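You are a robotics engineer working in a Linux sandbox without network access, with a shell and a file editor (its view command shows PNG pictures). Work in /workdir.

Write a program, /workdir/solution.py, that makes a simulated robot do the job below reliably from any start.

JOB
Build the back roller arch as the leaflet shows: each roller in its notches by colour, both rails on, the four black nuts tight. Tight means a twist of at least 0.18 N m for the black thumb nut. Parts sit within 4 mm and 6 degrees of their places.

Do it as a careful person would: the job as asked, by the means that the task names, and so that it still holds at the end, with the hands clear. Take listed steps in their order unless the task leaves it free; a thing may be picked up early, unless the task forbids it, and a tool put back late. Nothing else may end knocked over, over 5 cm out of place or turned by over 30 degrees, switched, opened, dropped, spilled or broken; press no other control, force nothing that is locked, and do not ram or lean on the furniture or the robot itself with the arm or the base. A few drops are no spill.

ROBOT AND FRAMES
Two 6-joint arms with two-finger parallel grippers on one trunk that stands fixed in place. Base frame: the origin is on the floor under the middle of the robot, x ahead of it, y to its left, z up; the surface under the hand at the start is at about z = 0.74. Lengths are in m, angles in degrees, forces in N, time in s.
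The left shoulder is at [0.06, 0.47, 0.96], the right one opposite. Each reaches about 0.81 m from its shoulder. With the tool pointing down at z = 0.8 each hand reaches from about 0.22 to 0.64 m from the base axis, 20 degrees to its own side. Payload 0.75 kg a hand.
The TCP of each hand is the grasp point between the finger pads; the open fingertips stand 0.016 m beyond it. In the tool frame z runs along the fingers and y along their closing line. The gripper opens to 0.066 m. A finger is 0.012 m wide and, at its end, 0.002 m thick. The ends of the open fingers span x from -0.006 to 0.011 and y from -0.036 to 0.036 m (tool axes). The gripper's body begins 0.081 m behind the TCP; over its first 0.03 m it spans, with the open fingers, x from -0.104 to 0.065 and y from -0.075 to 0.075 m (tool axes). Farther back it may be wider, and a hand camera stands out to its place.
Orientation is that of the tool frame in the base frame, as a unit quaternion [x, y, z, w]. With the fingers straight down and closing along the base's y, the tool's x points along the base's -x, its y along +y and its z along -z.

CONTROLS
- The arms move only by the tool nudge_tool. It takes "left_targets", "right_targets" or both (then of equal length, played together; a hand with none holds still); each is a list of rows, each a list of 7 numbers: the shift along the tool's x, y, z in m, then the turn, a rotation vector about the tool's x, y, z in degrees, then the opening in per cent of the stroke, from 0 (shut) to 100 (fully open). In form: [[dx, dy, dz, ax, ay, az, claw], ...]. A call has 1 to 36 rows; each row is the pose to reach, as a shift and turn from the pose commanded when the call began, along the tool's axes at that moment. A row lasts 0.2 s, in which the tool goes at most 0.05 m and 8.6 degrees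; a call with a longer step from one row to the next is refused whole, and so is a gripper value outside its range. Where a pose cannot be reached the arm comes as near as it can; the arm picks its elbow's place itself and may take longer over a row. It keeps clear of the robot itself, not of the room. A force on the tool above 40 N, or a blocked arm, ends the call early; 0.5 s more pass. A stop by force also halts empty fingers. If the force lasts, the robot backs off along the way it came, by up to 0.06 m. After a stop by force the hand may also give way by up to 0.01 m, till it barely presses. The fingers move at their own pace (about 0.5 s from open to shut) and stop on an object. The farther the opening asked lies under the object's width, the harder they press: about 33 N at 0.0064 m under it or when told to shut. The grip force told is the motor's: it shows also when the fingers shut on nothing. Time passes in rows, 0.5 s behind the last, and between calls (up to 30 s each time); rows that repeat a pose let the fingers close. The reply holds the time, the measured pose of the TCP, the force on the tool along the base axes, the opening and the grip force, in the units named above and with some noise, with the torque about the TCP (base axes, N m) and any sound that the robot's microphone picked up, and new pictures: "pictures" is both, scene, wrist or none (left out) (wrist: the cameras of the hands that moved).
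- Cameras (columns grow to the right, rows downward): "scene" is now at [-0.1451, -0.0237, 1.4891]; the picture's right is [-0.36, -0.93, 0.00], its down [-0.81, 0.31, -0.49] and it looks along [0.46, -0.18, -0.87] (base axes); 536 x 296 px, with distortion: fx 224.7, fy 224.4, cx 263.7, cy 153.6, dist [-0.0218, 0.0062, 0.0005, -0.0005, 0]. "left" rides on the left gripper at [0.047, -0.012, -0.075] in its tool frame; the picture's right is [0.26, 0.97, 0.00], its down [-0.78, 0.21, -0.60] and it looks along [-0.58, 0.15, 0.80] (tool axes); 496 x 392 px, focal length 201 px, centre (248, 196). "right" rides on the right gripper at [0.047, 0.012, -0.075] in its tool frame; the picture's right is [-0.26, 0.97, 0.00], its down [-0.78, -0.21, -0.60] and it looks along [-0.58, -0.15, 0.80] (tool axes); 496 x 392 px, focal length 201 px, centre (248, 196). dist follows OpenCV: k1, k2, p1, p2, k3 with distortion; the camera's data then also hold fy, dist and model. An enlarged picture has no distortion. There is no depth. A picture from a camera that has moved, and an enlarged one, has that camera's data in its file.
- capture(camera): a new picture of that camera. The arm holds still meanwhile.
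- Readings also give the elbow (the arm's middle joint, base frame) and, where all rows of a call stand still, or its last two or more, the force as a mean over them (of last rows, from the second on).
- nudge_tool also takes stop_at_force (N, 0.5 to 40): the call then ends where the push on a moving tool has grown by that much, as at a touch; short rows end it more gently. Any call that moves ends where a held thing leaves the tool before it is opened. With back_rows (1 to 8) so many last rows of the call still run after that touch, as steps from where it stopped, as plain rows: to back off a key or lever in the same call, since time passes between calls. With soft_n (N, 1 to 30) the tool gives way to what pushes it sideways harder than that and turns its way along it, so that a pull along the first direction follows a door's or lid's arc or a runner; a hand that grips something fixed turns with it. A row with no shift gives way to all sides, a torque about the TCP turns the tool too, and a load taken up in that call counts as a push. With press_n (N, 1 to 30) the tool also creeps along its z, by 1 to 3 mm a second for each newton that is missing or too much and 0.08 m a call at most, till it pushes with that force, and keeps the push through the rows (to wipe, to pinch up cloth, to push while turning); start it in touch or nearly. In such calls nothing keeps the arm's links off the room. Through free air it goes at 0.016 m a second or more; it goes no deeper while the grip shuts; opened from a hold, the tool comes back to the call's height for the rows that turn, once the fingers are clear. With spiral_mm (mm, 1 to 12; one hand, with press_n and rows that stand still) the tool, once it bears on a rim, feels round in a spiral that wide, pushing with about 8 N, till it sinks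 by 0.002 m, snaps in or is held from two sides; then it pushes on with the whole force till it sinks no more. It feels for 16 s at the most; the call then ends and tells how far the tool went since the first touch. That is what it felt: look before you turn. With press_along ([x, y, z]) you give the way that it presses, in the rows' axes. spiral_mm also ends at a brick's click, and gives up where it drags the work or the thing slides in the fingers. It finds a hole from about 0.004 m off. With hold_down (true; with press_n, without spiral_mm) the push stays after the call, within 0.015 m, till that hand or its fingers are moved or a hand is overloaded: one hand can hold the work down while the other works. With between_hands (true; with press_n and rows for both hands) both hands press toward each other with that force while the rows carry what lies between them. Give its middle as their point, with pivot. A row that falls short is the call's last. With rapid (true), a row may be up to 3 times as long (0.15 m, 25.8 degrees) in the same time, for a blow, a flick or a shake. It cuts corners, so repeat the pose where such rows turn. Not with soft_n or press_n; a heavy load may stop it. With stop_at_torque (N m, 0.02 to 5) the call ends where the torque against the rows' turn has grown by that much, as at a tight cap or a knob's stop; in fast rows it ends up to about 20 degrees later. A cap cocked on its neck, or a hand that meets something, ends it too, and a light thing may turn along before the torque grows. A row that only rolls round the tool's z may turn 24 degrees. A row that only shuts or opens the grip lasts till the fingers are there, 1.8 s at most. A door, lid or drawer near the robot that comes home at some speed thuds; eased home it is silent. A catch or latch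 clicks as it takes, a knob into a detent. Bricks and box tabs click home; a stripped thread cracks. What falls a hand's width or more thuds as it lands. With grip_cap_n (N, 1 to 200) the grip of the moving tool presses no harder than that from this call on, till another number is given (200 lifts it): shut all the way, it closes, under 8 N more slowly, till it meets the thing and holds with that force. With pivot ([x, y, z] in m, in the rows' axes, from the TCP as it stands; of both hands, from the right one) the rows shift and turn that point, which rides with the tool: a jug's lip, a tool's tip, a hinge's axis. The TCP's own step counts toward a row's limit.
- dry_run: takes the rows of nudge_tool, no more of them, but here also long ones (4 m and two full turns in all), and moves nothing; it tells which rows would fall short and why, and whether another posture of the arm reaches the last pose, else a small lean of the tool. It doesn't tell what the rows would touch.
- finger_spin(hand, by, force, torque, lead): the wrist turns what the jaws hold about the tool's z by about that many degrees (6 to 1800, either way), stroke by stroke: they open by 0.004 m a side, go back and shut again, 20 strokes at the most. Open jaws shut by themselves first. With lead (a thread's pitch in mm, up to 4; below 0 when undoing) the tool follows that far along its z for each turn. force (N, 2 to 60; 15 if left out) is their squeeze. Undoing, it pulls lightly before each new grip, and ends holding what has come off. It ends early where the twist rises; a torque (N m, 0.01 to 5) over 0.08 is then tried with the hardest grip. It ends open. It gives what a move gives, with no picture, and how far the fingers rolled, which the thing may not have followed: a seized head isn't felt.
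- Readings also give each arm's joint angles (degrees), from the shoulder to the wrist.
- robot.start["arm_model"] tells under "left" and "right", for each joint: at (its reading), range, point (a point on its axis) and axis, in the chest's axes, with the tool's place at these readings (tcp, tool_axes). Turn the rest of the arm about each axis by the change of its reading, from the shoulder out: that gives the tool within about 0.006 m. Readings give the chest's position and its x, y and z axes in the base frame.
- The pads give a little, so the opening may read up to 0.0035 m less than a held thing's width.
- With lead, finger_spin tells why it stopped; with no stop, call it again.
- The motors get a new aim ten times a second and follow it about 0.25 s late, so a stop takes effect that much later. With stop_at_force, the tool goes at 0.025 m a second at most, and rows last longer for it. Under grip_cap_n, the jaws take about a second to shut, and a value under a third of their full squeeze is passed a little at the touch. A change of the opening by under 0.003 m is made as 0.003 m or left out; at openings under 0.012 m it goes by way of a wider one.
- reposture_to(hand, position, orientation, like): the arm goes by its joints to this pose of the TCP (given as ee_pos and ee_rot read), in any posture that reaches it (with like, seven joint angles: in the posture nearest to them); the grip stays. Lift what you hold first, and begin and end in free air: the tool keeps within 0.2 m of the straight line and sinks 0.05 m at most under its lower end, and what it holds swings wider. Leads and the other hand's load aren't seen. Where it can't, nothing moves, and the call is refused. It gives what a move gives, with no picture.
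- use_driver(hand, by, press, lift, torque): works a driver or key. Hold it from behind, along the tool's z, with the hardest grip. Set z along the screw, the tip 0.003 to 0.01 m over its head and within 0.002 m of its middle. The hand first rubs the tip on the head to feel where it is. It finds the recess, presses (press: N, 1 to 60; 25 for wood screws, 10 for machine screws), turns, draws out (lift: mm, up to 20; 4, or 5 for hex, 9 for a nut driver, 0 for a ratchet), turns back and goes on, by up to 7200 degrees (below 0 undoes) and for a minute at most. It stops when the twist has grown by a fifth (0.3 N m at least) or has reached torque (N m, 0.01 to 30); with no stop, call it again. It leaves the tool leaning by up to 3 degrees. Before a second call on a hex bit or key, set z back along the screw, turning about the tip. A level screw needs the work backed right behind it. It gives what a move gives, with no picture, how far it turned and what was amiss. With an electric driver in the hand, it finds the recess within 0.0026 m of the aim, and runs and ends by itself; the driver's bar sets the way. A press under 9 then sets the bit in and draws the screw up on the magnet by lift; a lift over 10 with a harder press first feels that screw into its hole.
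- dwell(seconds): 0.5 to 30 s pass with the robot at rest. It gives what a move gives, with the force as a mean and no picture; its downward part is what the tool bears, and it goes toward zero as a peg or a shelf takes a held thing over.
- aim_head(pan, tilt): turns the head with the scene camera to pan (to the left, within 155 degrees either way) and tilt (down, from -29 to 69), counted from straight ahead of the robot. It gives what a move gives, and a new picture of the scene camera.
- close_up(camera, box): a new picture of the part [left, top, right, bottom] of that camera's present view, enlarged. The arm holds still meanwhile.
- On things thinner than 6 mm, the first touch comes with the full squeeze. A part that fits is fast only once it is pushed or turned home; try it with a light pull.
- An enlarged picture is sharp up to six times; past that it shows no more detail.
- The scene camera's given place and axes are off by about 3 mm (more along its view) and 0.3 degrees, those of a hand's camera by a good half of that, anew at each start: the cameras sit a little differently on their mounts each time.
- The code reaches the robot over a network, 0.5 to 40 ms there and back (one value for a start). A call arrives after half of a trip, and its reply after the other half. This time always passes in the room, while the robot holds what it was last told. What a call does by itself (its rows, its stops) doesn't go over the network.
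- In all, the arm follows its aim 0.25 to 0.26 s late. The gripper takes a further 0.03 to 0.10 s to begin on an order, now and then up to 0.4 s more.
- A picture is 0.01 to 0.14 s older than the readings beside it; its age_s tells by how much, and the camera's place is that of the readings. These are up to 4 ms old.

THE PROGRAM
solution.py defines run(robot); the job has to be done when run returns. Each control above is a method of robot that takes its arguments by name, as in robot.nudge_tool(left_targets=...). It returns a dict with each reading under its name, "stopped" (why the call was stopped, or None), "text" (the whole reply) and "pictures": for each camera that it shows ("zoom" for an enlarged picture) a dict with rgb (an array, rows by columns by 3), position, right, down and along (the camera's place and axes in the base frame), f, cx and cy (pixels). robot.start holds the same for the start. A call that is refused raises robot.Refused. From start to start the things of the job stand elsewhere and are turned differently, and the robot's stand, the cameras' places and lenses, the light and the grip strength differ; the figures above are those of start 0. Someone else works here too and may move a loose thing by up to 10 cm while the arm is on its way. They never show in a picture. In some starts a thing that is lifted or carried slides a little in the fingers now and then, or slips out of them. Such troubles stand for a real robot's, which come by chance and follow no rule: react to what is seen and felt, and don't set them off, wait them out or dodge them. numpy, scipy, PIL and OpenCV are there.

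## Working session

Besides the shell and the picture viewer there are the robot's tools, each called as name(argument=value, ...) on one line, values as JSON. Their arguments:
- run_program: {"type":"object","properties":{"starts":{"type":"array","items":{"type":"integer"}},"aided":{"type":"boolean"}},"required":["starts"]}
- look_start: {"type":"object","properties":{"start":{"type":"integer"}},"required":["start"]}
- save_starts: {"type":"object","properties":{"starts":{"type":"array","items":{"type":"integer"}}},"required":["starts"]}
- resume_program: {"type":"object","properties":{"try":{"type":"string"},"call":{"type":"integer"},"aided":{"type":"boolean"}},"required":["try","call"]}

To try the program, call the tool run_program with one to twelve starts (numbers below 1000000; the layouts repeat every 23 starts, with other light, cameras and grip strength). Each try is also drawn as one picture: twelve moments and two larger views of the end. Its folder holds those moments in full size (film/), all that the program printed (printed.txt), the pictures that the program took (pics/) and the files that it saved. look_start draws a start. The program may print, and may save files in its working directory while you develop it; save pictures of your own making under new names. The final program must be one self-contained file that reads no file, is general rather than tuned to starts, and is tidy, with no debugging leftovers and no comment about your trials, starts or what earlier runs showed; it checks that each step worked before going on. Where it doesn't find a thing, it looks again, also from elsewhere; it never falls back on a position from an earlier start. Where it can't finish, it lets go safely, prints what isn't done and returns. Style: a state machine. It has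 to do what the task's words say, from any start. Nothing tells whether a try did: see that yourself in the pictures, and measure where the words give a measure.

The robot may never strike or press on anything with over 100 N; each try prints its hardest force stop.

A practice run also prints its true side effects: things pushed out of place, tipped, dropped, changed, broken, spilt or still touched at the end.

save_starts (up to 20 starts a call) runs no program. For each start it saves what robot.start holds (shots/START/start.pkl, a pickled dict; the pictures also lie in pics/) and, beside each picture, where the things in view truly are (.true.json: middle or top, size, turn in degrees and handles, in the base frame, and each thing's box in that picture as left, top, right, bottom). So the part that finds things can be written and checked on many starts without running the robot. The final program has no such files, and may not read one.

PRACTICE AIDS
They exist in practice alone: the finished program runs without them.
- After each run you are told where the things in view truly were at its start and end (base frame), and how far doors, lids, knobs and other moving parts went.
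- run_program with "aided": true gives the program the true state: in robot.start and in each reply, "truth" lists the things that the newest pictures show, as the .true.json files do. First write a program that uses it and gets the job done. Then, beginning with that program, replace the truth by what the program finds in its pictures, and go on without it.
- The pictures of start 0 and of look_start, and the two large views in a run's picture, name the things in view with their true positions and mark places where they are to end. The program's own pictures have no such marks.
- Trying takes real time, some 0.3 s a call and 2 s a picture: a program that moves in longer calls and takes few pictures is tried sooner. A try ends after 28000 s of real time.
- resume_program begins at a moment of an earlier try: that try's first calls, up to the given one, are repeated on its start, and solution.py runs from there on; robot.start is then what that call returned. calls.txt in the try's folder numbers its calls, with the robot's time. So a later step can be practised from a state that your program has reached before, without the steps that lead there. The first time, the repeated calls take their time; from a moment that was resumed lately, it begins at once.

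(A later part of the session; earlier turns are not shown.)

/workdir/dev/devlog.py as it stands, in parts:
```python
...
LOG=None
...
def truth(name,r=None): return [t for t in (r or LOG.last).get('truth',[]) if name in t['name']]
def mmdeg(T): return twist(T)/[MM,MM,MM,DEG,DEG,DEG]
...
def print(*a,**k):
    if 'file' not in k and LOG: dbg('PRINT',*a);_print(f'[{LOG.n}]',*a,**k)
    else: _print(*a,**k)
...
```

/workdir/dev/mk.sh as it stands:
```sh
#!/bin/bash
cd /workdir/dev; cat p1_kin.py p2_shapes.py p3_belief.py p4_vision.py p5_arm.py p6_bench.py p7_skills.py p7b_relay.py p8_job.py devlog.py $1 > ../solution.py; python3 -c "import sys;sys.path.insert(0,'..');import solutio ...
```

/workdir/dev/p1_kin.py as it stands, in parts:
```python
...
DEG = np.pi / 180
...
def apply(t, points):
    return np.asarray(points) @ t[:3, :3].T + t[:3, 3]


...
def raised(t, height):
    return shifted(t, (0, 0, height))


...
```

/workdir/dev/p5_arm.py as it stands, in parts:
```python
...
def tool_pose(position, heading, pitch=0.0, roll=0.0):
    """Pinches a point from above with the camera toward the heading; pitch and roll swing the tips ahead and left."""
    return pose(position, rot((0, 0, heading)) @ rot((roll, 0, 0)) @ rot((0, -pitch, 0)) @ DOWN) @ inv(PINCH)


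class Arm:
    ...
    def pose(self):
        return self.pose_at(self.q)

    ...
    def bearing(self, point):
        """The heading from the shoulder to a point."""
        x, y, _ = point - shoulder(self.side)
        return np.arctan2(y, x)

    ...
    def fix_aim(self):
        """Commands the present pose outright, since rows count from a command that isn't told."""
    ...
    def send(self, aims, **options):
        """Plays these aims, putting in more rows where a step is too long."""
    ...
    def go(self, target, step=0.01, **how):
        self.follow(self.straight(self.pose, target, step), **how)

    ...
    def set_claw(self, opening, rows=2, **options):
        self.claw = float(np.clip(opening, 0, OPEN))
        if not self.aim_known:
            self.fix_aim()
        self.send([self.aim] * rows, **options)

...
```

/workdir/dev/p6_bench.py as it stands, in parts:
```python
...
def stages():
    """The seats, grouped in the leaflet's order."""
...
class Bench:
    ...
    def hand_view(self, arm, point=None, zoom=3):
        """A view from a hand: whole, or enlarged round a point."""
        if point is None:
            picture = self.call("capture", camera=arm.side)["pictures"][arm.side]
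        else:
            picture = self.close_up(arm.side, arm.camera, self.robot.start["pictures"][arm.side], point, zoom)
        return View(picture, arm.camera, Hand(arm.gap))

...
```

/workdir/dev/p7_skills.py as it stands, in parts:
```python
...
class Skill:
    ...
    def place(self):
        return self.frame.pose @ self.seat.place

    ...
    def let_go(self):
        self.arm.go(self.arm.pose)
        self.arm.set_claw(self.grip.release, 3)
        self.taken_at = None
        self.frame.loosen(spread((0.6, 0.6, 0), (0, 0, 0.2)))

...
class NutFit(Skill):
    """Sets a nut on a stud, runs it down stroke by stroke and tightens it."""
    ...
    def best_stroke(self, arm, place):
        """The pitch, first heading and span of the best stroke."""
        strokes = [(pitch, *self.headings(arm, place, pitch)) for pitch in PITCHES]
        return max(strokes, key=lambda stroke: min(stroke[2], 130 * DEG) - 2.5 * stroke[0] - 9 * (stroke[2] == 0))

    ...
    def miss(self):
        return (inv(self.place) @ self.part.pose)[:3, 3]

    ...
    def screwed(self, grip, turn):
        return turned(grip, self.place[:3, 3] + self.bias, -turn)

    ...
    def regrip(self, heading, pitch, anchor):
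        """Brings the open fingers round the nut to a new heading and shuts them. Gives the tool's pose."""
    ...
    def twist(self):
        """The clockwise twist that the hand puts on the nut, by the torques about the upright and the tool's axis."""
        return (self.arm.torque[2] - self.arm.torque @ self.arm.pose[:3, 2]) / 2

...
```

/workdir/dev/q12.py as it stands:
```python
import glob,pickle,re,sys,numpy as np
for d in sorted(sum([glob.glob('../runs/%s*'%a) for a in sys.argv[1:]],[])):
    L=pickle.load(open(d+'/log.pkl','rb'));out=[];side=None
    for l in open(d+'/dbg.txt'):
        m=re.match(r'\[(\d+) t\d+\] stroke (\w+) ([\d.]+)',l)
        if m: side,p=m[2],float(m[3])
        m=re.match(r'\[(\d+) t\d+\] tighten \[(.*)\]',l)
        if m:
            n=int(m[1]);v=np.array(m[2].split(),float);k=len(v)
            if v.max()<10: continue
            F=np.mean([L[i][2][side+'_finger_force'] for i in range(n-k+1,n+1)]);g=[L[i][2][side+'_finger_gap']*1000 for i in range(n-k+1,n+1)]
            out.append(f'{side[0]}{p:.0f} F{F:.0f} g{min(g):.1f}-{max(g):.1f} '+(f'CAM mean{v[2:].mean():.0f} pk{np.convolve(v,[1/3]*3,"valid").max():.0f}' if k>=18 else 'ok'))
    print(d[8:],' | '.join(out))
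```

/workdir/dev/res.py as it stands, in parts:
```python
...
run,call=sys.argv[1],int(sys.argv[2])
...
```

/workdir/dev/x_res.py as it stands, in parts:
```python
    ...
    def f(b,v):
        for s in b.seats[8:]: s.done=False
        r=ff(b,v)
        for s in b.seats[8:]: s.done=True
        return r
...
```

```bash
cd /workdir/dev; python3 q12.py 035; grep -c "resists" ../runs/035*/dbg.txt; grep -h "tighten" ../runs/035*/dbg.txt | cut -c1-150 | head -70
```

```text
035_start1201 l0 F33 g24.1-24.1 ok | r0 F33 g24.8-24.8 ok | r5 F33 g24.1-24.8 ok | l0 F33 g24.8-24.8 ok
035_start1302 l0 F31 g24.3-24.3 ok | r0 F31 g24.3-24.3 ok | r0 F31 g24.3-24.3 ok | l0 F31 g24.3-24.6 ok
035_start1403 l0 F23 g24.4-25.0 CAM mean14 pk22 | r0 F23 g24.4-25.0 CAM mean14 pk20 | r0 F23 g24.4-25.0 CAM mean13 pk23 | r0 F23 g24.4-25.0 CAM mean13 pk22 | l20 F23 g24.4-25.0 CAM mean11 pk21 | l20 F23 g23.9-25.0 CAM mean10 pk18 | l20 F23 g24.4-25.0 CAM mean10 pk20 | l20 F23 g24.4-25.0 CAM mean11 pk20
035_start1504 l0 F33 g24.2-24.4 ok | r0 F33 g24.2-24.7 ok | r0 F33 g24.2-24.7 ok | l30 F33 g24.2-24.7 CAM mean13 pk26
035_start1605 l0 F33 g24.5-24.8 CAM mean8 pk28 | l0 F33 g24.3-24.3 ok | r0 F33 g24.3-24.8 ok | r0 F33 g24.3-24.8 ok
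035_start1706 l0 F28 g24.3-24.4 ok | r0 F28 g24.3-24.9 ok | r0 F28 g24.3-24.6 ok | l20 F28 g24.1-24.9 ok
035_start1807 l0 F21 g24.4-25.0 CAM mean20 pk25 | l0 F21 g24.4-24.4 ok | r0 F21 g24.4-25.0 CAM mean19 pk26 | r0 F21 g24.4-25.0 CAM mean17 pk26
035_start1908 l0 F33 g24.1-24.8 ok | r0 F33 g24.5-24.5 ok | r0 F33 g24.8-24.8 ok | l15 F33 g24.1-24.1 ok
035_start2009 l0 F33 g24.1-24.7 ok | l5 F33 g24.1-24.8 ok | r0 F33 g24.1-24.5 ok | r0 F33 g24.1-24.8 ok
035_start2110 r0 F21 g24.6-25.0 CAM mean18 pk27 | l0 F21 g24.6-25.0 ok | l0 F21 g24.6-24.6 ok | r20 F21 g24.6-24.6 ok
035_start2211 l0 F29 g24.7-24.7 ok | r0 F29 g24.3-24.3 ok | l0 F29 g24.3-24.3 ok | r0 F29 g24.3-24.7 ok
035_start2312 l0 F33 g24.3-24.6 ok | r0 F33 g24.3-24.6 ok | r0 F33 g24.3-24.3 ok | l15 F33 g24.3-24.3 ok
../runs/035_start1201/dbg.txt:5
../runs/035_start1302/dbg.txt:5
../runs/035_start1403/dbg.txt:8
../runs/035_start1504/dbg.txt:4
../runs/035_start1605/dbg.txt:4
../runs/035_start1706/dbg.txt:4
../runs/035_start1807/dbg.txt:4
../runs/035_start1908/dbg.txt:4
../runs/035_start2009/dbg.txt:4
../runs/035_start2110/dbg.txt:4
../runs/035_start2211/dbg.txt:5
../runs/035_start2312/dbg.txt:4
[541 t1063] tighten [22 24 29 34]
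[702 t1465] tighten [33 32]
[862 t1809] tighten [ 1 -4  2 -3  2  1  0  0 -5  0 -2  3  4 -2  2 -6 -2  2 -1  2  4  4  2  3  1  2  1  4  2]
[894 t1868] tighten [13 27 27 25 25 29 24 17 17 17  8 23 32 40]
[1062 t2283] tighten [38 23]
[470 t946] tighten [-1 -4  4  2  0  1 -4 -5 -2 -1 -1  0  0  1  2  4  5  6  6  2  4  4  5  1 -1  2 -3  0  1]
[532 t1090] tighten [14 20 17 25 28 24 28 31]
[677 t1451] tighten [ 9  7 10 18 20 21 21 32 36]
[800 t1766] tighten [13 17 23 26 25 29 38]
[987 t2218] tighten [ 0  0 10  4 12 13 15 20 29 28]
[473 t952] tighten [10  7  8  9 11 22 20 14 22 19 11 12  6  1  3 14 23 29 13 19 19  5  3  5 15 24 26 17 16]
[650 t1361] tighten [12  3  7 16 15 19 25 16 20 12 13 12  1  3 15 21 22 14 13 16  3  1  7 10 18 20 23 15 17]
[696 t1425] tighten [21 17 12  1  9  0 15 22 23 25 19 12 11  2  3  9 19 24 16 13 11 13  4  4 10 20 18 19 19]
[846 t1784] tighten [ 9 19 20 26 16 14 16 15  4  7  7 16 22 23 20 12  7  3 -7 11 13 25 20 20 14 17  8 -5 10]
[1090 t2373] tighten [ 8  4  4  8 16 19 21 13 16  5 -5 -3 10 20 20 20 24 10  4 -1 -2 14 22 17 15  7 14  5  3]
[1135 t2436] tighten [17  2  3 -6 11 13 20 17 12 10  5  1 -4  5 17 22 14 19 10  4  3  5 16 17 16 15 11 -3 14]
[1181 t2500] tighten [10 13  6  1  9 11 19 23 10  4  5  7 -1  9 14 21 23 16 11  8  6 -3  5 21 18 14 11  9  6]
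[1224 t2563] tighten [19 14  9  0 -4  6 16 24 20 13 14  7  1 -6  9 19 24 18 15  9  8 -2  2 18 15 25 20 13 12]
[508 t1072] tighten [ 5 10 17 14 24 23 30 31]
[657 t1435] tighten [ 9  3 10 14 16 25 27 30]
[779 t1757] tighten [23 11  9  4  6 21 32 38]
[1035 t2322] tighten [ 1  3  7  9 15 17 14 16 29 27 22 12 14  8  6  5  9 10 24 25 14  8  3  2 -1 17]
[436 t929] tighten [ 1  2  3  2  0  3  3  1  5  1  4 -2  0  2 10  8  6  0  3  5 10 15 19 22 26 28 29]
[570 t1282] tighten [17 24 32 33]
[706 t1625] tighten [18 12 11 12 15 22 27 33]
[838 t1971] tighten [18 11  8 13 25 29 31]
[447 t933] tighten [21 26 27 33]
[627 t1366] tighten [19 10 14 14 19 24 31 28]
[790 t1769] tighten [17 13 17 22 25 34]
[1034 t2324] tighten [18 19 13 12 11 19 20 25 27 14 15 11  7  4 13 31 28]
[476 t972] tighten [11 10 20 24 26 23 25 25 24 17 19 14 10 16 23 22 30 23 21 11 15  6 14 19 28 24 21 13 14]
[635 t1366] tighten [24 31 29]
[792 t1728] tighten [22 18 21  8  7 17 23 27 25 22 19 18 17 19  9 14 17 26 23 21 21 18 13 10 16 18 29 31]
[940 t2084] tighten [27 20 15 20 18 10  0 13 22 27 25 24 18 20 10 13  6 16 24 26 21 16 12 10 12  8 19 28 30]
[488 t995] tighten [20 10 15 32 40]
[618 t1334] tighten [23 33 36]
[734 t1650] tighten [38 37]
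[930 t2131] tighten [10 11 17 19 16 23 41]
[526 t1040] tighten [10 11  6 17 27 34]
[719 t1510] tighten [ 9  7  5 11 19 20 27 28 36]
[860 t1870] tighten [ 6 15 10 15 26 27 27 33]
[985 t2200] tighten [27 23 19 17 11  9 21 28 30]
[513 t1005] tighten [17  9  0  9 16 24 21 22 25 18 20 19 15 15 16  9 16 33 23 24 20  7 11  8  9 17 26 32]
[659 t1381] tighten [20 25 25 20 17 12 11  8 21 25 30 26]
[805 t1750] tighten [28 29]
[1007 t2242] tighten [11  7 16 14 28 29]
[437 t898] tighten [ 1  2  3  1  1  3 -1  3  2 -1  3  2  4  3 -1  4  5  2  4  1  2  5  2  1  0  4  3 -1  1]
[456 t930] tighten [22 26 33]
[603 t1298] tighten [29 38]
[752 t1688] tighten [25 27 33]
[900 t2058] tighten [13 12 19 25 22 31 36]
[445 t902] tighten [ 7  9 16 10 15 22 25 29 32]
[600 t1287] tighten [17  7  9 16 22 25 32]
[733 t1631] tighten [ 9 19 27 38]
[936 t2114] tighten [11 16 14 18 19 29 33]
```

```bash
cd /workdir/dev; cat x_t2.py q13.py q14.py res.py; sed -n 175,240p p2_shapes.py
```

```text
def tweak(job):
    def exp():
        b=job.bench
        seat=[s for s in b.stages[-1] if s.done][-1]
        s=NutFit(b);s.seat,s.part,s.grip=seat,seat.part,s.GRIPS[0]
        strokes=[(s.best_stroke(arm,s.place),arm) for arm in b.arms.values()]
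        (pitch,first,span),s.arm=max(strokes,key=lambda way:way[0][2]-way[0][0]);arm=s.arm
        print(seat.name,arm.side,pitch/DEG,first/DEG,span/DEG)
        def yaw():
            n=min(truth('nut'),key=lambda t:np.linalg.norm(np.array(t['centre'])-s.place[:3,3]));f=truth('frame')
            return n['yaw']-(f[0]['yaw'] if f else np.nan)
        mid=arm.bearing(s.place[:3,3]);anchor=s.place[:3,3]
        H=[0.0118]
        s.knob_grip=lambda place,heading,pitch: tool_pose(apply(place,(0,0,H[0]+0.003*np.sin(pitch))),heading,pitch)
        def undo(p=0):
            H[0]=.0118
            g=s.regrip(mid-30*DEG,p,anchor);seen=[];y0=yaw()
            for turn in np.arange(3,90,3)*DEG:
                arm.go(s.screwed(g,-turn),.03);seen.append((round(s.twist()*100),round((yaw()-y0+180)%360-180)))
                if seen[-1][1]>25 or (len(seen)>6 and seen[-1][1]>10 and abs(seen[-1][0])<4): break
            print('  undo',y0,seen);s.let_go()
        def slow(name,p=0,h=.0118,press=1):
            H[0]=h;g=s.regrip(mid+50*DEG,p,anchor);seen=[]
            for turn in np.arange(5,100,3.5)*DEG:
                arm.go(s.screwed(g,turn),.03,press=press);seen.append((round(s.twist()*100),round(yaw())))
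            s.let_go();b.hand_view(arm);print(name,yaw(),seen)
        def fast(name,rate,p=0,total=100):
            H[0]=.0118;g=s.regrip(mid+50*DEG,p,anchor)
            back=inv(arm.aim);aims=[arm.aim_for(arm.reach(s.screwed(g,t*DEG)),0,1) for t in np.arange(rate,total+1,rate)];aims+=aims[-1:]*2
            rows=[[*np.round(twist(back@a)/[1,1,1,DEG,DEG,DEG],7).tolist(),0] for a in aims]
            r=b.call('nudge_tool',pictures='none',rapid=rate>8.3,**{arm.side+'_targets':rows});arm.aim=aims[-1];arm.aim_known=not r['stopped']
            s.let_go();b.hand_view(arm);print(name,yaw(),r['stopped'])
        undo();slow('slow')
        undo();fast('rate4',4)
        undo();fast('rate8',8)
        undo();fast('rate24',24)
        undo();slow('low',h=.009)
        undo();slow('press-2',press=-2)
        undo();slow('pitch25',p=25*DEG)
        undo();fast('pitch25 rate24',24,p=25*DEG)
        undo()
    job.decide=exp
import sys
from vt4 import *
L=load(sys.argv[1]);side=sys.argv[2];a,b=int(sys.argv[3]),int(sys.argv[4])
aim=None
np.set_printoptions(precision=2,suppress=True,linewidth=200)
for i in range(1,b):
    name,kw,r=L[i]
    if name=='reposture_to' and kw['hand']==side: aim=pose(kw['position'],Rotation.from_quat(kw['orientation']).as_matrix())
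    if name=='nudge_tool' and side+'_targets' in kw and aim is not None:
        aims=[aim@untwist(np.array(x[:6])*[1,1,1,DEG,DEG,DEG]) for x in kw[side+'_targets']];aim=aims[-1]
        q=read_joints(side,r)
        if r['stopped']: aim=forward(side,q)
        if i>=a:
            sag,band=friction(side,q);g=inverse(side,aims[-1])-sag
            S._print(i,len(aims),'miss(goal-q)',(g-q)/DEG,'push',(inverse(side,aims[-2])-inverse(side,aims[-1]))/DEG,'mm',(forward(side,g)-forward(side,q))[:3,3]*1000)
    elif i>=a: S._print(i,name)
S._print(q/DEG,sag/DEG,band/DEG)
import sys,glob
from vt4 import *
np.set_printoptions(precision=2,suppress=True,linewidth=200)
for run in sorted(sum([glob.glob('/workdir/runs/%s*'%a) for a in sys.argv[1:]],[])):
  L=pickle.load(open(run+'/log.pkl','rb'));o=[]
  for side in SIDES:
    aim=None;R6=[];F=[];q0=None
    for i in range(1,len(L)):
        name,kw,r=L[i]
        if name=='reposture_to' and kw['hand']==side: aim=pose(kw['position'],Rotation.from_quat(kw['orientation']).as_matrix())
        if name=='nudge_tool' and side+'_targets' in kw and aim is not None:
            rows=kw[side+'_targets'];aims=[aim@untwist(np.array(x[:6])*[1,1,1,DEG,DEG,DEG]) for x in rows[-5:]];aim=aims[-1]
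            q=read_joints(side,r)
            if r['stopped']: aim=forward(side,q);continue
            if len(aims)>=4 and np.allclose(aims[-2],aims[-3],atol=1e-6):
                sag,band=friction(side,q);g=inverse(side,aims[-1])-sag;way=(inverse(side,aims[-2])-inverse(side,aims[-1]))/band
                v=np.where(np.abs(np.abs(way)-1)<.1,(g-q)/DEG*np.sign(way),np.nan)
                (R6 if len(rows)==6 and np.allclose(aims[-2],aims[-4],atol=1e-6) and not np.allclose(aims[-5],aims[-4],atol=1e-6) and np.allclose(rows[0],rows[1]) else F).append(v)
    o.append(f'{side[0]} n{len(R6):3d} settle{np.round(np.nanmedian(R6,0)*100).astype(int)} go{np.round(np.nanmedian(F,0)*100).astype(int)}')
  S._print(run[-7:],*o)
S._print('sd settle',np.nanstd(R6,0),'go',1.48*np.nanmedian(np.abs(F-np.nanmedian(F,0)),0))
"""res.py RUN CALL [extra code file]: builds a solution that resumes from the frozen job at that call"""
import sys,base64,pickle,subprocess
from lg import *
run,call=sys.argv[1],int(sys.argv[2])
N=notes(run);js=[n for n in N if n[0]=='job'];j=[n for n in js if n[1]<=call][-1]
print('job states',[n[1] for n in js],'-> resume at call',j[1])
st=load(run)[0][2]
meta={c:{k:(np.asarray(v).tolist() if k!='rgb' else v.shape) for k,v in p.items() if k in('rgb','f','cx','cy')} for c,p in st['pictures'].items()}
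open('x_res.py','w').write(f'''
BLOB={base64.b64encode(j[2])!r}
def main(robot):
    robot.n={j[1]}*0
    robot.start=dict(robot.start,pictures={{c:dict(p,rgb=np.zeros(p['rgb'],np.uint8)) for c,p in {meta!r}.items()}})
    robot.log[0]=('start',{{}},robot.strip(robot.start))
    job=thaw(robot,base64.b64decode(BLOB));job.setbacks=0
    for a in job.bench.arms.values(): a.aim_known=False;a.__dict__.setdefault("drag",np.zeros(6))
    tweak(job)
    job.survey0,job.survey=job.survey,lambda:(job.__dict__.pop('survey'),job.decide)[1]
    job.run();print('t',LOG.t,'cpu',round(time.process_time()))
def tweak(job): pass
'''+(open(sys.argv[3]).read() if len(sys.argv)>3 else ''))
subprocess.run(['./mk.sh','x_res.py'])
        return np.vstack(edges)


class Rail(Shape):
    """x runs along the rail; the origin is in the plane of the flat ends' undersides."""
    LENGTH, HALF, THICK, HOLE, HOLE_RADIUS = 180.0, 8.0, 8.6, 165.1, 3.7
    WEIGHT = 0.3
    TUMBLES = [(0, 0, 0, 0), (90, 0, 0, 0), (0, 0, 8, 6), (90, 0, 45, 6)]

    def __init__(self):
        end, half = self.LENGTH, self.HALF
        edges = [arc_edge(-18, end + 18, half, z, 36) for z in (0, self.THICK)]
        edges += [line((end, 0, z), (end, half, z), 3) for z in (0, self.THICK)]
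        edges += [line((end, half, 0), (end, half, self.THICK), 3)]
        holes = [ring((k * self.HOLE, 0, z), (0, 0, 1), self.HOLE_RADIUS, 16) for k in (1, -1) for z in (0, self.THICK)]
        self.fixed = np.vstack([fourfold(edges)] + holes)
        joints = np.r_[-end, np.linspace(-148.4, 148.4, 13), end]
        solids = [solid([(u, v, arc(u) + z) for u in ends for v in (-half, half) for z in (0.3, self.THICK)])
                  for ends in zip(joints, joints[1:])]
        super().__init__(solids, [(u, v, 5 + arc(u)) for u in np.linspace(-172, 172, 19) for v in (-3, 3)])

    def edges(self, eye):
        return self.fixed


class Nut(Shape):
    """A knob on a boss; the origin is in the middle of the underside."""
    RADIUS, TOP, KNOB, BOSS, BORE = 12.5, 14.0, 5.0, 8.0, 3.1
    AXIS, TUMBLES = 2, [(0, 0, 0, 0), (180, 0, 0, 0), (90, 0, 5, 0), (90, 0, 60, 0)]

    def __init__(self):
        solids = [rod((0, 0, self.KNOB), (0, 0, self.TOP), self.RADIUS), rod((0, 0, 0), (0, 0, self.KNOB), self.BOSS)]
        super().__init__(solids, np.vstack([ring((0, 0, 9), (0, 0, 1), radius, 8)[:, :3] for radius in (4, 10)]))

    def edges(self, eye):
        rings = [(self.TOP, self.RADIUS, 36), (self.KNOB, self.RADIUS, 36), (self.TOP, self.BORE, 20)]
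        sides = [flanks((0, 0, self.KNOB), (0, 0, self.TOP), self.RADIUS, eye, 5)]
        if unit(eye)[2] < 0.35:
            rings += [(0, self.BOSS, 24), (self.KNOB, self.BOSS, 24), (0, self.BORE, 20)]
            sides += [flanks((0, 0, 0), (0, 0, self.KNOB), self.BOSS, eye, 3)]
        return np.vstack([ring((0, 0, z), (0, 0, 1), radius, count) for z, radius, count in rings] + sides)


class Hand(Shape):
    """The fingers at some opening, in the tool's axes; with the gripper's body and wrist for other cameras."""

    def __init__(self, gap, whole=False):
        tip = np.array([(x, y + gap / MM / 2, 17) for x in (-2, 5, 12) for y in (0, 3)])
        root = np.array([(x, y + gap / MM / 2, -62) for x in (-11, 10, 30) for y in (0, 36)])
        sides = np.array([(1, 1, 1), (1, -1, 1)])
        self.probes = np.vstack([np.vstack(np.linspace(tip, root, 20)) * side for side in sides]) * MM
        solids = [solid(np.vstack([tip, root]) * side) for side in sides]
        if whole:
            solids += [box((-105, 75), (-78, 78), (-150, -60)), box((-60, 60), (-60, 60), (-260, -150))]
        super().__init__(solids)


def grid(*axes):
    return np.array(list(itertools.product(*axes)))


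FRAME, ROLLER, RAIL, NUT = Frame(), Roller(), Rail(), Nut()
fingers = functools.lru_cache(Hand)
GRIPPER_BODY = np.vstack([grid(np.linspace(-104, 65, 12), np.linspace(-75, 75, 11), [-81]),
                          grid((-104, 77), (-75, -25, 25, 75), (-111, -150)),
                          grid([63], (-33, 0, 33), [-62]), grid([77], (-33, 0, 33), [-81])]) * MM
```

```bash
cd /workdir; ls runs | tail -50 | tr '\n' ' '; for d in runs/027* runs/028* runs/029* runs/030* runs/025*; do echo $d; grep -v "^$" $d/printed.txt | cut -c1-420 | head -24; done
```

```text
024_start50 024_start54 024_start56 024_start57 024_start58 024_start59 024_start61 024_start62 024_start64 024_start68 025_start59 026_start46 026_start47 026_start51 026_start52 026_start53 026_start55 026_start60 026_start63 026_start65 026_start66 026_start67 026_start84 027_start51 028_start52 029_start52 030_start67 031_start70 031_start71 031_start73 031_start74 031_start76 031_start77 031_start79 031_start80 032_start79 033_start73 034_start76 035_start1201 035_start1302 035_start1403 035_start1504 035_start1605 035_start1706 035_start1807 035_start1908 035_start2009 035_start2110 035_start2211 035_start2312 runs/027_start51
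[0] near left nut left 0.0 75.04571647976708 220.0
[18]   undo -78.0 [(-7, 0), (-19, 0), (-21, 2), (-20, 5), (-13, 8), (-9, 11), (-6, 14), (-4, 17), (-5, 20), (-4, 24), (-6, 27)]
[55] slow -79.0 [(3, -56), (7, -60), (12, -63), (14, -66), (22, -69), (13, -70), (11, -70), (11, -71), (0, -71), (1, -71), (5, -71), (13, -71), (18, -73), (20, -76), (20, -77), (15, -77), (17, -78), (10, -78), (13, -78), (6, -78), (3, -78), (14, -78), (16, -78), (17, -79), (14, -79), (16, -79), (8, -79), (11, -79)]
[67]   undo -79.0 [(-18, 0), (-25, 1), (-25, 3), (-14, 6), (-14, 9), (-14, 12), (-10, 15), (-6, 18), (-1, 22)]
[77] rate4 -77.0 None
[91]   undo -77.0 [(-11, 0), (-16, 1), (-20, 2), (-22, 4), (-14, 7), (-14, 11), (-13, 14), (-9, 17), (-8, 20), (-5, 24), (-2, 26)]
[100] rate8 -76.0 None
[115]   undo -76.0 [(-13, 0), (-20, 0), (-21, 0), (-17, 3), (-9, 7), (-11, 9), (-5, 13), (-4, 16), (-7, 19), (-3, 22)]
[124] rate24 -76.0 None
[138]   undo -77.0 [(-6, 1), (-14, 1), (-24, 1), (-18, 4), (-19, 7), (-12, 11), (-9, 14), (-12, 17), (-4, 20), (-2, 23)]
[174] low -80.0 [(7, -59), (14, -62), (6, -65), (13, -68), (20, -70), (13, -71), (15, -71), (4, -72), (10, -72), (7, -72), (10, -72), (21, -72), (24, -74), (28, -76), (28, -78), (17, -79), (22, -79), (18, -79), (14, -79), (9, -79), (1, -79), (5, -79), (18, -79), (20, -80), (21, -80), (20, -80), (15, -80), (10, -80)]
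[201]   undo -81.0 [(-16, 1), (-15, 1), (-20, 2), (-16, 2), (-18, 3), (-9, 3), (-11, 3), (-8, 3), (-6, 3), (0, 3), (-10, 4), (-14, 4), (-25, 5), (-25, 7), (-14, 10), (-8, 14), (-4, 17), (-4, 20), (-7, 23), (-5, 26)]
[237] press-2 -76.0 [(10, -59), (9, -63), (13, -66), (10, -69), (13, -72), (18, -72), (11, -72), (9, -73), (2, -73), (0, -73), (4, -73), (10, -73), (13, -72), (27, -74), (22, -74), (10, -75), (16, -75), (3, -75), (9, -75), (3, -75), (10, -75), (16, -75), (21, -76), (20, -76), (21, -76), (18, -76), (10, -77), (7, -76)]
[253]   undo -76.0 [(-13, 0), (-20, 0), (-22, 1), (-24, 3), (-20, 7), (-10, 10), (-16, 13), (-10, 16), (-8, 19), (-7, 22), (-11, 25), (-10, 29)]
[292] pitch25 -78.0 [(6, -52), (2, -56), (7, -59), (2, -62), (15, -65), (-4, -65), (-1, -65), (4, -65), (-1, -65), (9, -66), (7, -68), (16, -70), (15, -73), (14, -75), (21, -77), (12, -77), (11, -77), (4, -77), (10, -77), (-3, -77), (3, -77), (5, -77), (17, -77), (22, -78), (15, -78), (14, -78), (10, -78), (5, -78)]
[317]   undo -78.0 [(-16, 0), (-19, 0), (-26, 1), (-23, 1), (-18, 1), (-19, 1), (-15, 1), (-7, 1), (0, 1), (-2, 1), (-3, 2), (-10, 2), (-13, 2), (-19, 5), (-14, 8), (-15, 11), (-13, 14), (-8, 17), (-9, 21), (-3, 24)]
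[330] pitch25 rate24 -76.0 None
[346]   undo -76.0 [(-10, 0), (-15, 0), (-20, 0), (-24, 3), (-14, 6), (-17, 9), (-9, 13), (-10, 15), (-8, 19), (-8, 22), (-3, 25)]
[348] t 1500.0 cpu 11
runs/028_start52
Traceback (most recent call last):
  File "solution.py", line 2201, in run
    try: main(robot)
         ~~~~^^^^^^^
  File "solution.py", line 2247, in main
    job.run();print('t',LOG.t,'cpu',round(time.process_time()))
    ~~~~~~~^^
  File "solution.py", line 2022, in run
    state = state()
  File "solution.py", line 2097, in assemble
    self.skill.work(seats)
    ~~~~~~~~~~~~~~~^^^^^^^
  File "solution.py", line 1743, in work
    self.pick(way.grip.tool)
    ~~~~~~~~~^^^^^^^^^^^^^^^
  File "solution.py", line 2173, in g
    r=f(self,*a,**k);dbg(cls.__name__+'.'+name,*show(self,r,*a));return r
  File "solution.py", line 1434, in pick
    self.grasp(taking)
    ~~~~~~~~~~^^^^^^^^
  File "solution.py", line 1425, in grasp
    arm.settle(part.pose @ near, 1 * MM)
    ~~~~~~~~~~^^^^^^^^^^^^^^^^^^^^^^^^^^
  File "solution.py", line 990, in settle
runs/029_start52
[692] The arch is built.
[692] t 2065.4 cpu 82
runs/030_start67
[352] The arch is built.
[352] t 2104.0 cpu 33
runs/025_start59
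[31] far left nut 0 [-20 -24 -20 -19 -19 -17 -11  -8  -8  -7  -6 -11  -1  -3  -9 -15 -18 -20 -23 -17 -16 -11 -11 -10]
[66] far right nut 0 [-29 -23 -21 -18 -23 -15 -10 -14 -12  -8  -4  -7  -2  -4 -18 -17 -18 -19 -17 -18 -16 -12 -11  -6]
[100] near left nut 0 [ -4 -10 -13 -17 -15 -31 -27 -25 -22 -13 -13 -10 -11  -9  -3  -2  -7  -1  -2  -5  -1   0  -4   7]
[134] near right nut 0 [-17 -23 -21 -21 -27 -25 -19 -13 -11  -9 -13 -11  -7  -4  -8  -6   0  -6  -2  -5   1  -2  -2   1]
[137] t 2319.9 cpu 8
```

```bash
cd /workdir/dev; cat > x_t4.py <<'EOF'
def tweak(job):
    def exp():
        b=job.bench
        for seat in b.stages[-1]:
            s=NutFit(b);s.seat,s.part,s.grip=seat,seat.part,s.GRIPS[0]
            strokes=[(s.best_stroke(arm,s.place),arm) for arm in b.arms.values()]
            (pitch,first,span),s.arm=max(strokes,key=lambda way:way[0][2]-way[0][0]);arm=s.arm
            print(seat.name,arm.side,pitch/DEG,first/DEG,span/DEG)
            def yaw():
                n=min(truth('nut'),key=lambda t:np.linalg.norm(np.array(t['centre'])-s.place[:3,3]));f=truth('frame')
                return n['yaw']-(f[0]['yaw'] if f else np.nan)
            anchor=s.place[:3,3];mid=np.clip(arm.bearing(anchor)+60*DEG,first-span+120*DEG,first)-60*DEG
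            H=[0.0118,0]
            s.knob_grip=lambda place,heading,pitch: tool_pose(apply(place,(0,0,H[0]+0.003*np.sin(pitch))),heading,pitch)@pose((H[1],0,0))
            Y=[0]
            rel=lambda:round((yaw()-Y[0]+180)%360-180)
            def undo(first=False):
                H[:]=.0118,0
                g=s.regrip(mid-40*DEG,pitch,anchor);seen=[]
                if first: Y[0]=yaw()
                for turn in np.arange(3,100,2.0 if first else 6)*DEG:
                    arm.go(s.screwed(g,-turn),.03);seen.append((round(s.twist()*100),rel()))
                    if seen[-1][1]>(36 if first else 14): break
                if first: print('  undo',*[f'{a}@{c}' for a,c in seen])
                s.let_go()
            def slow(name,p=pitch,h=.0118,press=1,dx=0,step=3.5):
                undo();H[:]=h,dx;g=s.regrip(mid+55*DEG,p,anchor);seen=[]
                for turn in np.arange(5,105,step)*DEG:
                    arm.go(s.screwed(g,turn),.03,press=press);seen.append(round(s.twist()*100))
                s.let_go();b.hand_view(arm);print(name,rel(),'z',round(s.miss()[2]*1000,1),*seen)
            def spin():
                undo();H[:]=.0118,0;g=s.regrip(mid,pitch,anchor)
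                r=b.call('finger_spin',hand=arm.side,by=120,force=60,torque=.3,lead=1);arm.aim_known=False;arm.claw=.034;b.hand_view(arm)
                print('spin',rel(),r['text'][:300])
            undo(True)
            if seat.name in('far left nut','near right nut'):
                slow('base');slow('low9',h=.009);slow('low7.5',h=.0075);slow('press5',press=5);slow('dx+2',dx=.002);slow('dx-2',dx=-.002);slow('base');slow('low9',h=.009)
                if pitch==0: spin()
            arm.go(raised(arm.pose,.03))
    job.decide=exp
EOF
python3 res.py 035_start1403 1233 x_t4.py
```

```text
job states [8, 23, 37, 52, 76, 100, 122, 145, 170, 199, 213, 270, 317, 476, 699, 849, 1233] -> resume at call 1233
```

resume_program(try="035_start1403", call=1233, aided=true)

```text
start 1403: the program ran to its end; ended at 7079 s after 3174 calls; force stops 0; side effects: arch rest tipped; arch rest on the floor; picture: runs/036_start1403/film.png
truly, at the start (base frame, m): roller frame middle [0.52, -0.115, 0.771], turned -90.0 degrees; beige roller middle [0.367, -0.099, 0.768], turned -91.0 degrees; teal roller middle [0.364, -0.267, 0.768], turned -91.0 degrees; black roller middle [0.369, 0.013, 0.768], turned -91.0 degrees; black roller middle [0.365, -0.211, 0.768], turned -91.0 degrees; teal roller middle [0.368, -0.043, 0.768], turned -91.0 degrees; beige roller middle [0.366, -0.155, 0.768], turned -91.0 degrees; curved keeper rail middle [0.519, 0.103, 0.765], turned 0.0 degrees; curved keeper rail middle [0.52, -0.376, 0.765], turned 0.0 degrees; black thumb nut middle [0.35, 0.156, 0.747], turned 55.0 degrees; black thumb nut middle [0.471, 0.152, 0.747], turned -51.0 degrees; black thumb nut middle [0.334, -0.442, 0.747], turned -178.0 degrees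; black thumb nut middle [0.44, -0.33, 0.747], turned 2.0 degrees; ribbed roller rest middle [0.366, -0.127, 0.745], turned -91.0 degrees; green plug middle [0.405, -0.518, 0.747], turned -90.0 degrees; yellow plug middle [0.37, -0.518, 0.747], turned -90.0 degrees
truly, at the end (base frame, m): roller frame middle [0.372, -0.097, 0.771], turned -62.0 degrees; beige roller middle [0.316, 0.009, 0.767], turned -62.0 degrees; teal roller middle [0.407, -0.16, 0.784], turned -62.0 degrees; black roller middle [0.362, -0.075, 0.793], turned -62.0 degrees; black roller middle [0.385, -0.117, 0.793], turned -62.0 degrees; teal roller middle [0.337, -0.034, 0.784], turned -62.0 degrees; beige roller middle [0.431, -0.202, 0.767], turned -62.0 degrees; curved keeper rail middle [0.323, -0.123, 0.785], turned -62.0 degrees; curved keeper rail middle [0.421, -0.07, 0.785], turned 118.0 degrees; black thumb nut middle [0.245, 0.022, 0.776], turned 150.0 degrees; black thumb nut middle [0.343, 0.075, 0.776], turned -28.0 degrees; black thumb nut middle [0.401, -0.269, 0.776], turned -107.0 degrees; black thumb nut middle [0.5, -0.216, 0.776], turned 103.0 degrees; blue plug middle [0.335, -0.518, 0.747], turned -90.0 degrees; yellow plug middle [0.37, -0.518, 0.747], turned -90.0 degrees; green plug middle [0.405, -0.518, 0.747], turned -90.0 degrees
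6 -2 7 4 7 12 15 14 16 23 21 27 18 19 8 12 1 0 7 16 24 22 13 12 8 9
[2215] low9 -6 z -0.2 9 9 19 17 21 25 26 27 16 13 14 4 -4 19 22 23 21 13 14 18 -4 2 12 25 26 18 24 19 13
[2276] low7.5 -4 z -0.1 12 9 9 13 14 22 30 24 13 11 17 7 0 12 20 26 15 15 11 2 15 2 11 21 23 18 11 18 14
[2324] press5 -19 z -0.1 -1 7 13 9 17 15 16 18 8 3 -2 -1 -7 1 10 19 15 6 11 5 10 0 1 9 13 16 16 19 21
[2387] dx+2 -18 z -0.4 12 19 28 15 24 14 18 6 7 14 18 25 18 15 19 10 5 10 17 26 23 22 10 16 11 4 12 13 28
[2424] Trouble: stopped in row 4 (right hand): the held thing left the tool; the commanded pose is now the measured one
[2432] far left nut left 0.0 60.78835005519507 220.0
[2488]   undo -18@0 -24@1 -28@1 -27@1 -17@2 -16@2 -14@2 -14@2 -8@2 -15@2 -11@2 -8@2 -4@2 -6@3 -9@3 -12@3 -16@3 -25@3 -29@4 -22@4 -12@3 -23@4 -13@4 -16@4 -15@4 -7@4 -7@4 -9@5 -6@5 1@5 -11@5 -13@5 -16@5 -24@5 -22@6 -24@6 -17@6 -21@6 -23@7 -21@7 -13@7 -13@7 -15@7 -13@7 -11@8 -5@8 -8@8 -13@8 -9@8
[2550] base 9 z -0.1 22 12 13 9 5 13 21 16 18 17 12 14 10 7 13 25 28 21 16 12 4 2 4 17 25 20 18 20 11
[2612] low9 11 z -0.1 12 12 2 5 11 14 24 19 19 8 10 10 6 13 18 27 27 22 14 14 7 4 13 19 27 26 23 19 11
[2672] low7.5 12 z -0.3 11 10 2 6 6 14 21 22 13 17 10 1 0 7 20 31 23 17 16 9 7 6 13 21 27 20 22 19 10
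[2734] press5 -9 z -0.2 4 3 -2 -4 9 12 15 13 18 17 18 13 19 9 9 4 -1 -4 -5 -2 12 20 13 8 3 21 38 31 33
[2754] Trouble: stopped in row 4 (left hand): the held thing left the tool; the commanded pose is now the measured one
[2762] far left nut left 0.0 58.32713855251539 220.0
[2816]   undo -16@1 -24@1 -28@1 -25@1 -23@2 -22@2 -18@2 -18@2 -11@2 -14@2 -9@2 -3@2 -1@3 -1@3 -9@3 -6@3 -15@3 -23@3 -24@3 -23@3 -18@3 -23@3 -18@4 -16@4 -16@4 -16@4 -11@4 -7@4 -3@4 0@4 -6@4 -7@5 -15@5 -18@5 -27@5 -27@6 -24@6 -25@6 -16@6 -18@6 -15@7 -18@7 -16@7 -8@7 -4@7 -3@7 1@7 -5@7 -13@7
[2880] base 9 z 0.0 20 15 15 6 6 11 22 27 18 12 14 18 7 4 11 23 29 19 16 15 9 5 6 17 17 27 20 15 14
[2942] low9 11 z -0.1 24 14 12 3 12 15 24 26 18 22 17 13 8 13 19 27 23 15 21 16 3 4 15 19 28 24 21 15 9
[3005] low7.5 11 z -0.1 18 10 8 2 9 23 28 25 18 7 10 3 2 15 25 17 20 17 16 10 7 10 18 26 21 20 21 13 7
[3067] press5 11 z -0.2 -1 4 2 2 7 10 19 16 9 10 -2 0 -4 0 12 18 17 18 3 -7 4 2 6 21 36 33 37 30 17
[3128] dx+2 13 z -0.1 8 11 13 4 20 24 24 17 22 8 7 7 7 17 24 18 17 12 6 12 3 7 25 22 22 24 15 10 11
[3170] Trouble: stopped in row 4 (left hand): the held thing left the tool; the commanded pose is now the measured one
[3174] The arch is built.
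[3174] t 7078.6 cpu 72
```

```bash
cd /workdir; cut -c1-420 runs/036_start1403/printed.txt | head -32
```

```text
[0] far left nut left 10.0 17.957714322184486 119.99999999999999
[58]   undo -12@1 -13@1 -6@1 -6@1 -8@1 -13@1 -16@1 -21@1 -24@2 -22@2 -21@2 -22@3 -16@3 -17@3 -16@4 -12@4 -1@3 -2@3 -7@3 0@3 -5@3 -4@3 -9@4 -13@4 -14@4 -21@4 -27@5 -21@5 -18@6 -16@6 -12@6 -17@7 -9@7 -10@7 -7@7 -8@7 -6@7 -4@7 -9@7 -13@7 -14@8 -12@8 -16@8 -21@8 -21@9 -16@9 -17@9 -11@10 -13@10
[119] base 10 z -0.1 20 17 23 24 16 14 7 10 1 17 23 28 20 19 15 8 6 1 17 24 29 24 16 10 8 2 -2 12 23
[137] Trouble: stopped in row 4 (left hand): the held thing left the tool; the commanded pose is now the measured one
[145] far left nut left 0.0 67.01718743225749 220.0
[190]   undo -14@0 -19@1 -22@1 -25@1 -22@1 -24@2 -19@2 -13@2 -15@3 -5@3 -14@3 -12@4 -4@4 -10@4 1@4 -4@4 -2@4 -12@4 -12@5 -14@5 -23@7 -17@9 -13@11 -3@13 -16@15 -13@17 -6@19 -5@21 -8@23 -3@26 -6@27 -3@30 -2@32 -2@34 -7@36 -5@38
[235] base 0 z 0.0 2 4 4 5 7 8 9 20 15 18 7 9 3 1 5 18 29 27 20 23 22 13 6 5 7 17 23 19 18
[282] low9 -1 z -0.1 7 7 -2 12 15 16 18 20 22 32 20 19 19 12 5 3 14 20 23 27 14 11 10 5 2 16 20 26 19
[304] Trouble: stopped in row 3 (left hand): the held thing left the tool; the commanded pose is now the measured one
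[313] far left nut left 0.0 66.11334394478486 220.0
[346]   undo -3@0 3@0 0@0 -8@0 -13@0 -16@1 -16@3 -16@4 -9@6 -15@7 -8@10 -8@12 -10@14 -10@16 -8@18 -2@20 0@22 -6@24 -4@27 -5@28 -6@30 -4@33 2@35 -2@37
[393] base -4 z -0.0 4 4 -2 7 5 8 6 9 8 4 0 7 10 11 19 16 20 18 17 20 9 0 1 8 18 17 16 19 11
[444] low9 -5 z -0.1 6 7 2 6 13 19 21 25 28 21 12 12 11 10 5 12 24 27 19 20 7 14 0 3 12 30 24 17 20
[496] low7.5 -7 z -0.1 0 5 11 12 11 19 25 22 20 18 13 18 7 -1 -1 7 19 26 19 14 14 9 5 1 8 16 23 25 15
[550] press5 -33 z -0.3 -8 -4 3 7 11 7 9 14 12 15 14 11 12 17 17 14 17 8 5 9 -3 -5 -8 -2 15 17 16 17 15
[569] Trouble: stopped in row 2 (left hand): the held thing left the tool; the commanded pose is now the measured one
[578] far left nut left 0.0 64.52609996947818 220.0
[626] Trouble: stopped in row 4 (left hand): the held thing left the tool; the commanded pose is now the measured one
[634] far left nut left 0.0 63.343188112509466 220.0
[689]   undo -26@0 -15@0 -20@1 -16@1 -14@1 -13@1 -14@1 -2@1 -11@1 -2@1 -9@1 -13@1 -10@2 -14@2 -24@2 -28@2 -24@3 -22@3 -18@2 -21@3 -16@3 -14@3 -13@3 -11@3 -14@3 -10@3 -3@3 -9@3 -12@3 -18@4 -27@4 -25@4 -22@5 -26@5 -25@5 -17@5 -21@6 -14@6 -13@6 -6@6 -8@6 -8@6 4@6 -3@6 -8@6 -10@7 -20@7 -24@7 -22@7
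[753] base 9 z -0.3 26 28 23 14 3 0 7 11 30 25 21 16 16 9 4 9 15 27 17 25 15 8 13 3 11 24 27 17 22
[815] low9 10 z -0.2 17 18 16 10 8 -1 9 25 23 21 17 13 5 4 -1 12 22 35 21 15 8 2 8 6 5 18 24 21 14
[878] low7.5 12 z -0.0 25 14 17 -4 5 0 13 24 28 16 22 15 6 7 7 15 23 27 18 16 12 3 5 7 19 22 22 16 22
[937] press5 -13 z -0.1 3 6 1 7 -2 -6 9 10 10 11 14 12 21 20 25 22 11 13 1 0 6 -2 1 6 13 8 22 35 32
[999] dx+2 -10 z -0.4 12 11 8 3 12 17 26 17 15 15 5 -1 4 12 24 22 16 11 10 4 -1 8 21 19 25 20 12 11 3
[1044] Trouble: stopped in row 4 (left hand): the held thing left the tool; the commanded pose is now the measured one
[1052] far left nut left 0.0 62.3823380823774 220.0
[1106]   undo -16@0 -11@0 -13@0 -11@0 -6@0 -5@0 -1@0 4@0 -7@0 -11@0 -17@0 -25@1 -24@1 -17@1 -23@1 -17@2 -22@2 -16@2 -20@2 -10@2 -10@2 -1@2 -1@2 -1@2 -5@2 -14@2 -18@2 -21@3 -30@3 -26@3 -20@3 -19@4 -15@4 -15@4 -16@4 -11@4 -12@4 0@4 -5@4 -3@4 -10@5 -7@5 -18@5 -19@5 -26@5 -23@5 -18@5 -25@5 -18@5
[1165] base 7 z -0.3 9 19 23 23 18 10 6 4 7 14 22 23 19 13 9 2 5 8 14 31 18 23 13 12 6 -2 9 21 32
[1224] low9 9 z -0.2 17 23 19 17 19 11 3 0 7 16 27 23 18 16 7 2 0 21 25 20 18 16 9 3 6 7 19 24 19
[1283] low7.5 11 z -0.2 21 15 14 14 14 3 -2 13 16 26 24 13 16 10 6 0 14 19 19 25 12 9 7 -1 3 8 18 17 18
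[1345] press5 -1 z -0.2 10 16 4 1 -3 -5 8 5 11 12 17 24 23 17 20 16 5 -3 12 2 18 15 0 6 17 31 30 27 25
```

```bash
cd /workdir/dev; cat > x_t5.py <<'EOF'
def tweak(job):
    def exp():
        b=job.bench
        seat=[s for s in b.stages[-1] if s.name=='near left nut'][0]
        s=NutFit(b);s.seat,s.part,s.grip=seat,seat.part,s.GRIPS[0]
        strokes=[(s.best_stroke(arm,s.place),arm) for arm in b.arms.values()]
        (pitch,first,span),s.arm=max(strokes,key=lambda way:way[0][2]-way[0][0]);arm=s.arm
        print(seat.name,arm.side,pitch/DEG,first/DEG,span/DEG)
        def yaw():
            n=min(truth('nut'),key=lambda t:np.linalg.norm(np.array(t['centre'])-s.place[:3,3]));f=truth('frame')
            return n['yaw']-(f[0]['yaw'] if f else np.nan)
        anchor=s.place[:3,3];mid=arm.bearing(anchor)
        Y=[None]
        rel=lambda:round((yaw()-Y[0]+180)%360-180)
        def cap(n): arm.send([arm.aim] if arm.aim_known else (arm.fix_aim(),[arm.aim])[1],grip_cap_n=n)
        def undo():
            g=s.regrip(mid-50*DEG,pitch,anchor);seen=[]
            if Y[0] is None: Y[0]=yaw()
            r0=rel()
            for turn in np.arange(3,110,2.5)*DEG:
                arm.go(s.screwed(g,-turn),.03);seen.append((round(s.twist()*100),rel()))
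                if len(seen)>6 and seen[-1][1]>r0+15 and np.mean([a for a,_ in seen[-3:]])>-4: break
            print('  undo',*[f'{a}@{c}' for a,c in seen])
            s.let_go()
        def slow(name,press=1,passes=1,force=16):
            cap(force)
            for _ in range(passes):
                g=s.regrip(mid+55*DEG,pitch,anchor);arm.set_claw(0,4);seen=[];z0=arm.pose[2,3]
                for turn in np.arange(5,105,3.5)*DEG:
                    arm.go(s.screwed(g,turn),.03,press=press);seen.append(f'{round(s.twist()*100)}@{rel()}')
                print(name,'F',LOG.last[arm.side+'_finger_force'],'dz',round((arm.pose[2,3]-z0)*1000,1),*seen)
                s.let_go()
            cap(200)
        for job_ in (lambda:None,lambda:slow('p1'),lambda:slow('p3',3),lambda:slow('p5',5),lambda:slow('p1x3',1,3),lambda:slow('p3x2',3,2)):
            try: job_();undo()
            except Trouble as e: print('trouble',e);s.let_go()
        print('frame',mmdeg(s.frame.pose))
        arm.go(raised(arm.pose,.03))
    job.decide=exp
EOF
python3 res.py 035_start2211 908 x_t5.py
```

```text
job states [8, 24, 45, 65, 88, 110, 130, 155, 167, 180, 241, 293, 459, 606, 755, 908] -> resume at call 908
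```

```bash
cd /workdir/dev; python3 res.py 035_start1908 939 x_t5.py
```

```text
job states [8, 23, 37, 51, 75, 97, 118, 155, 178, 209, 225, 280, 336, 491, 621, 737, 939] -> resume at call 939
```

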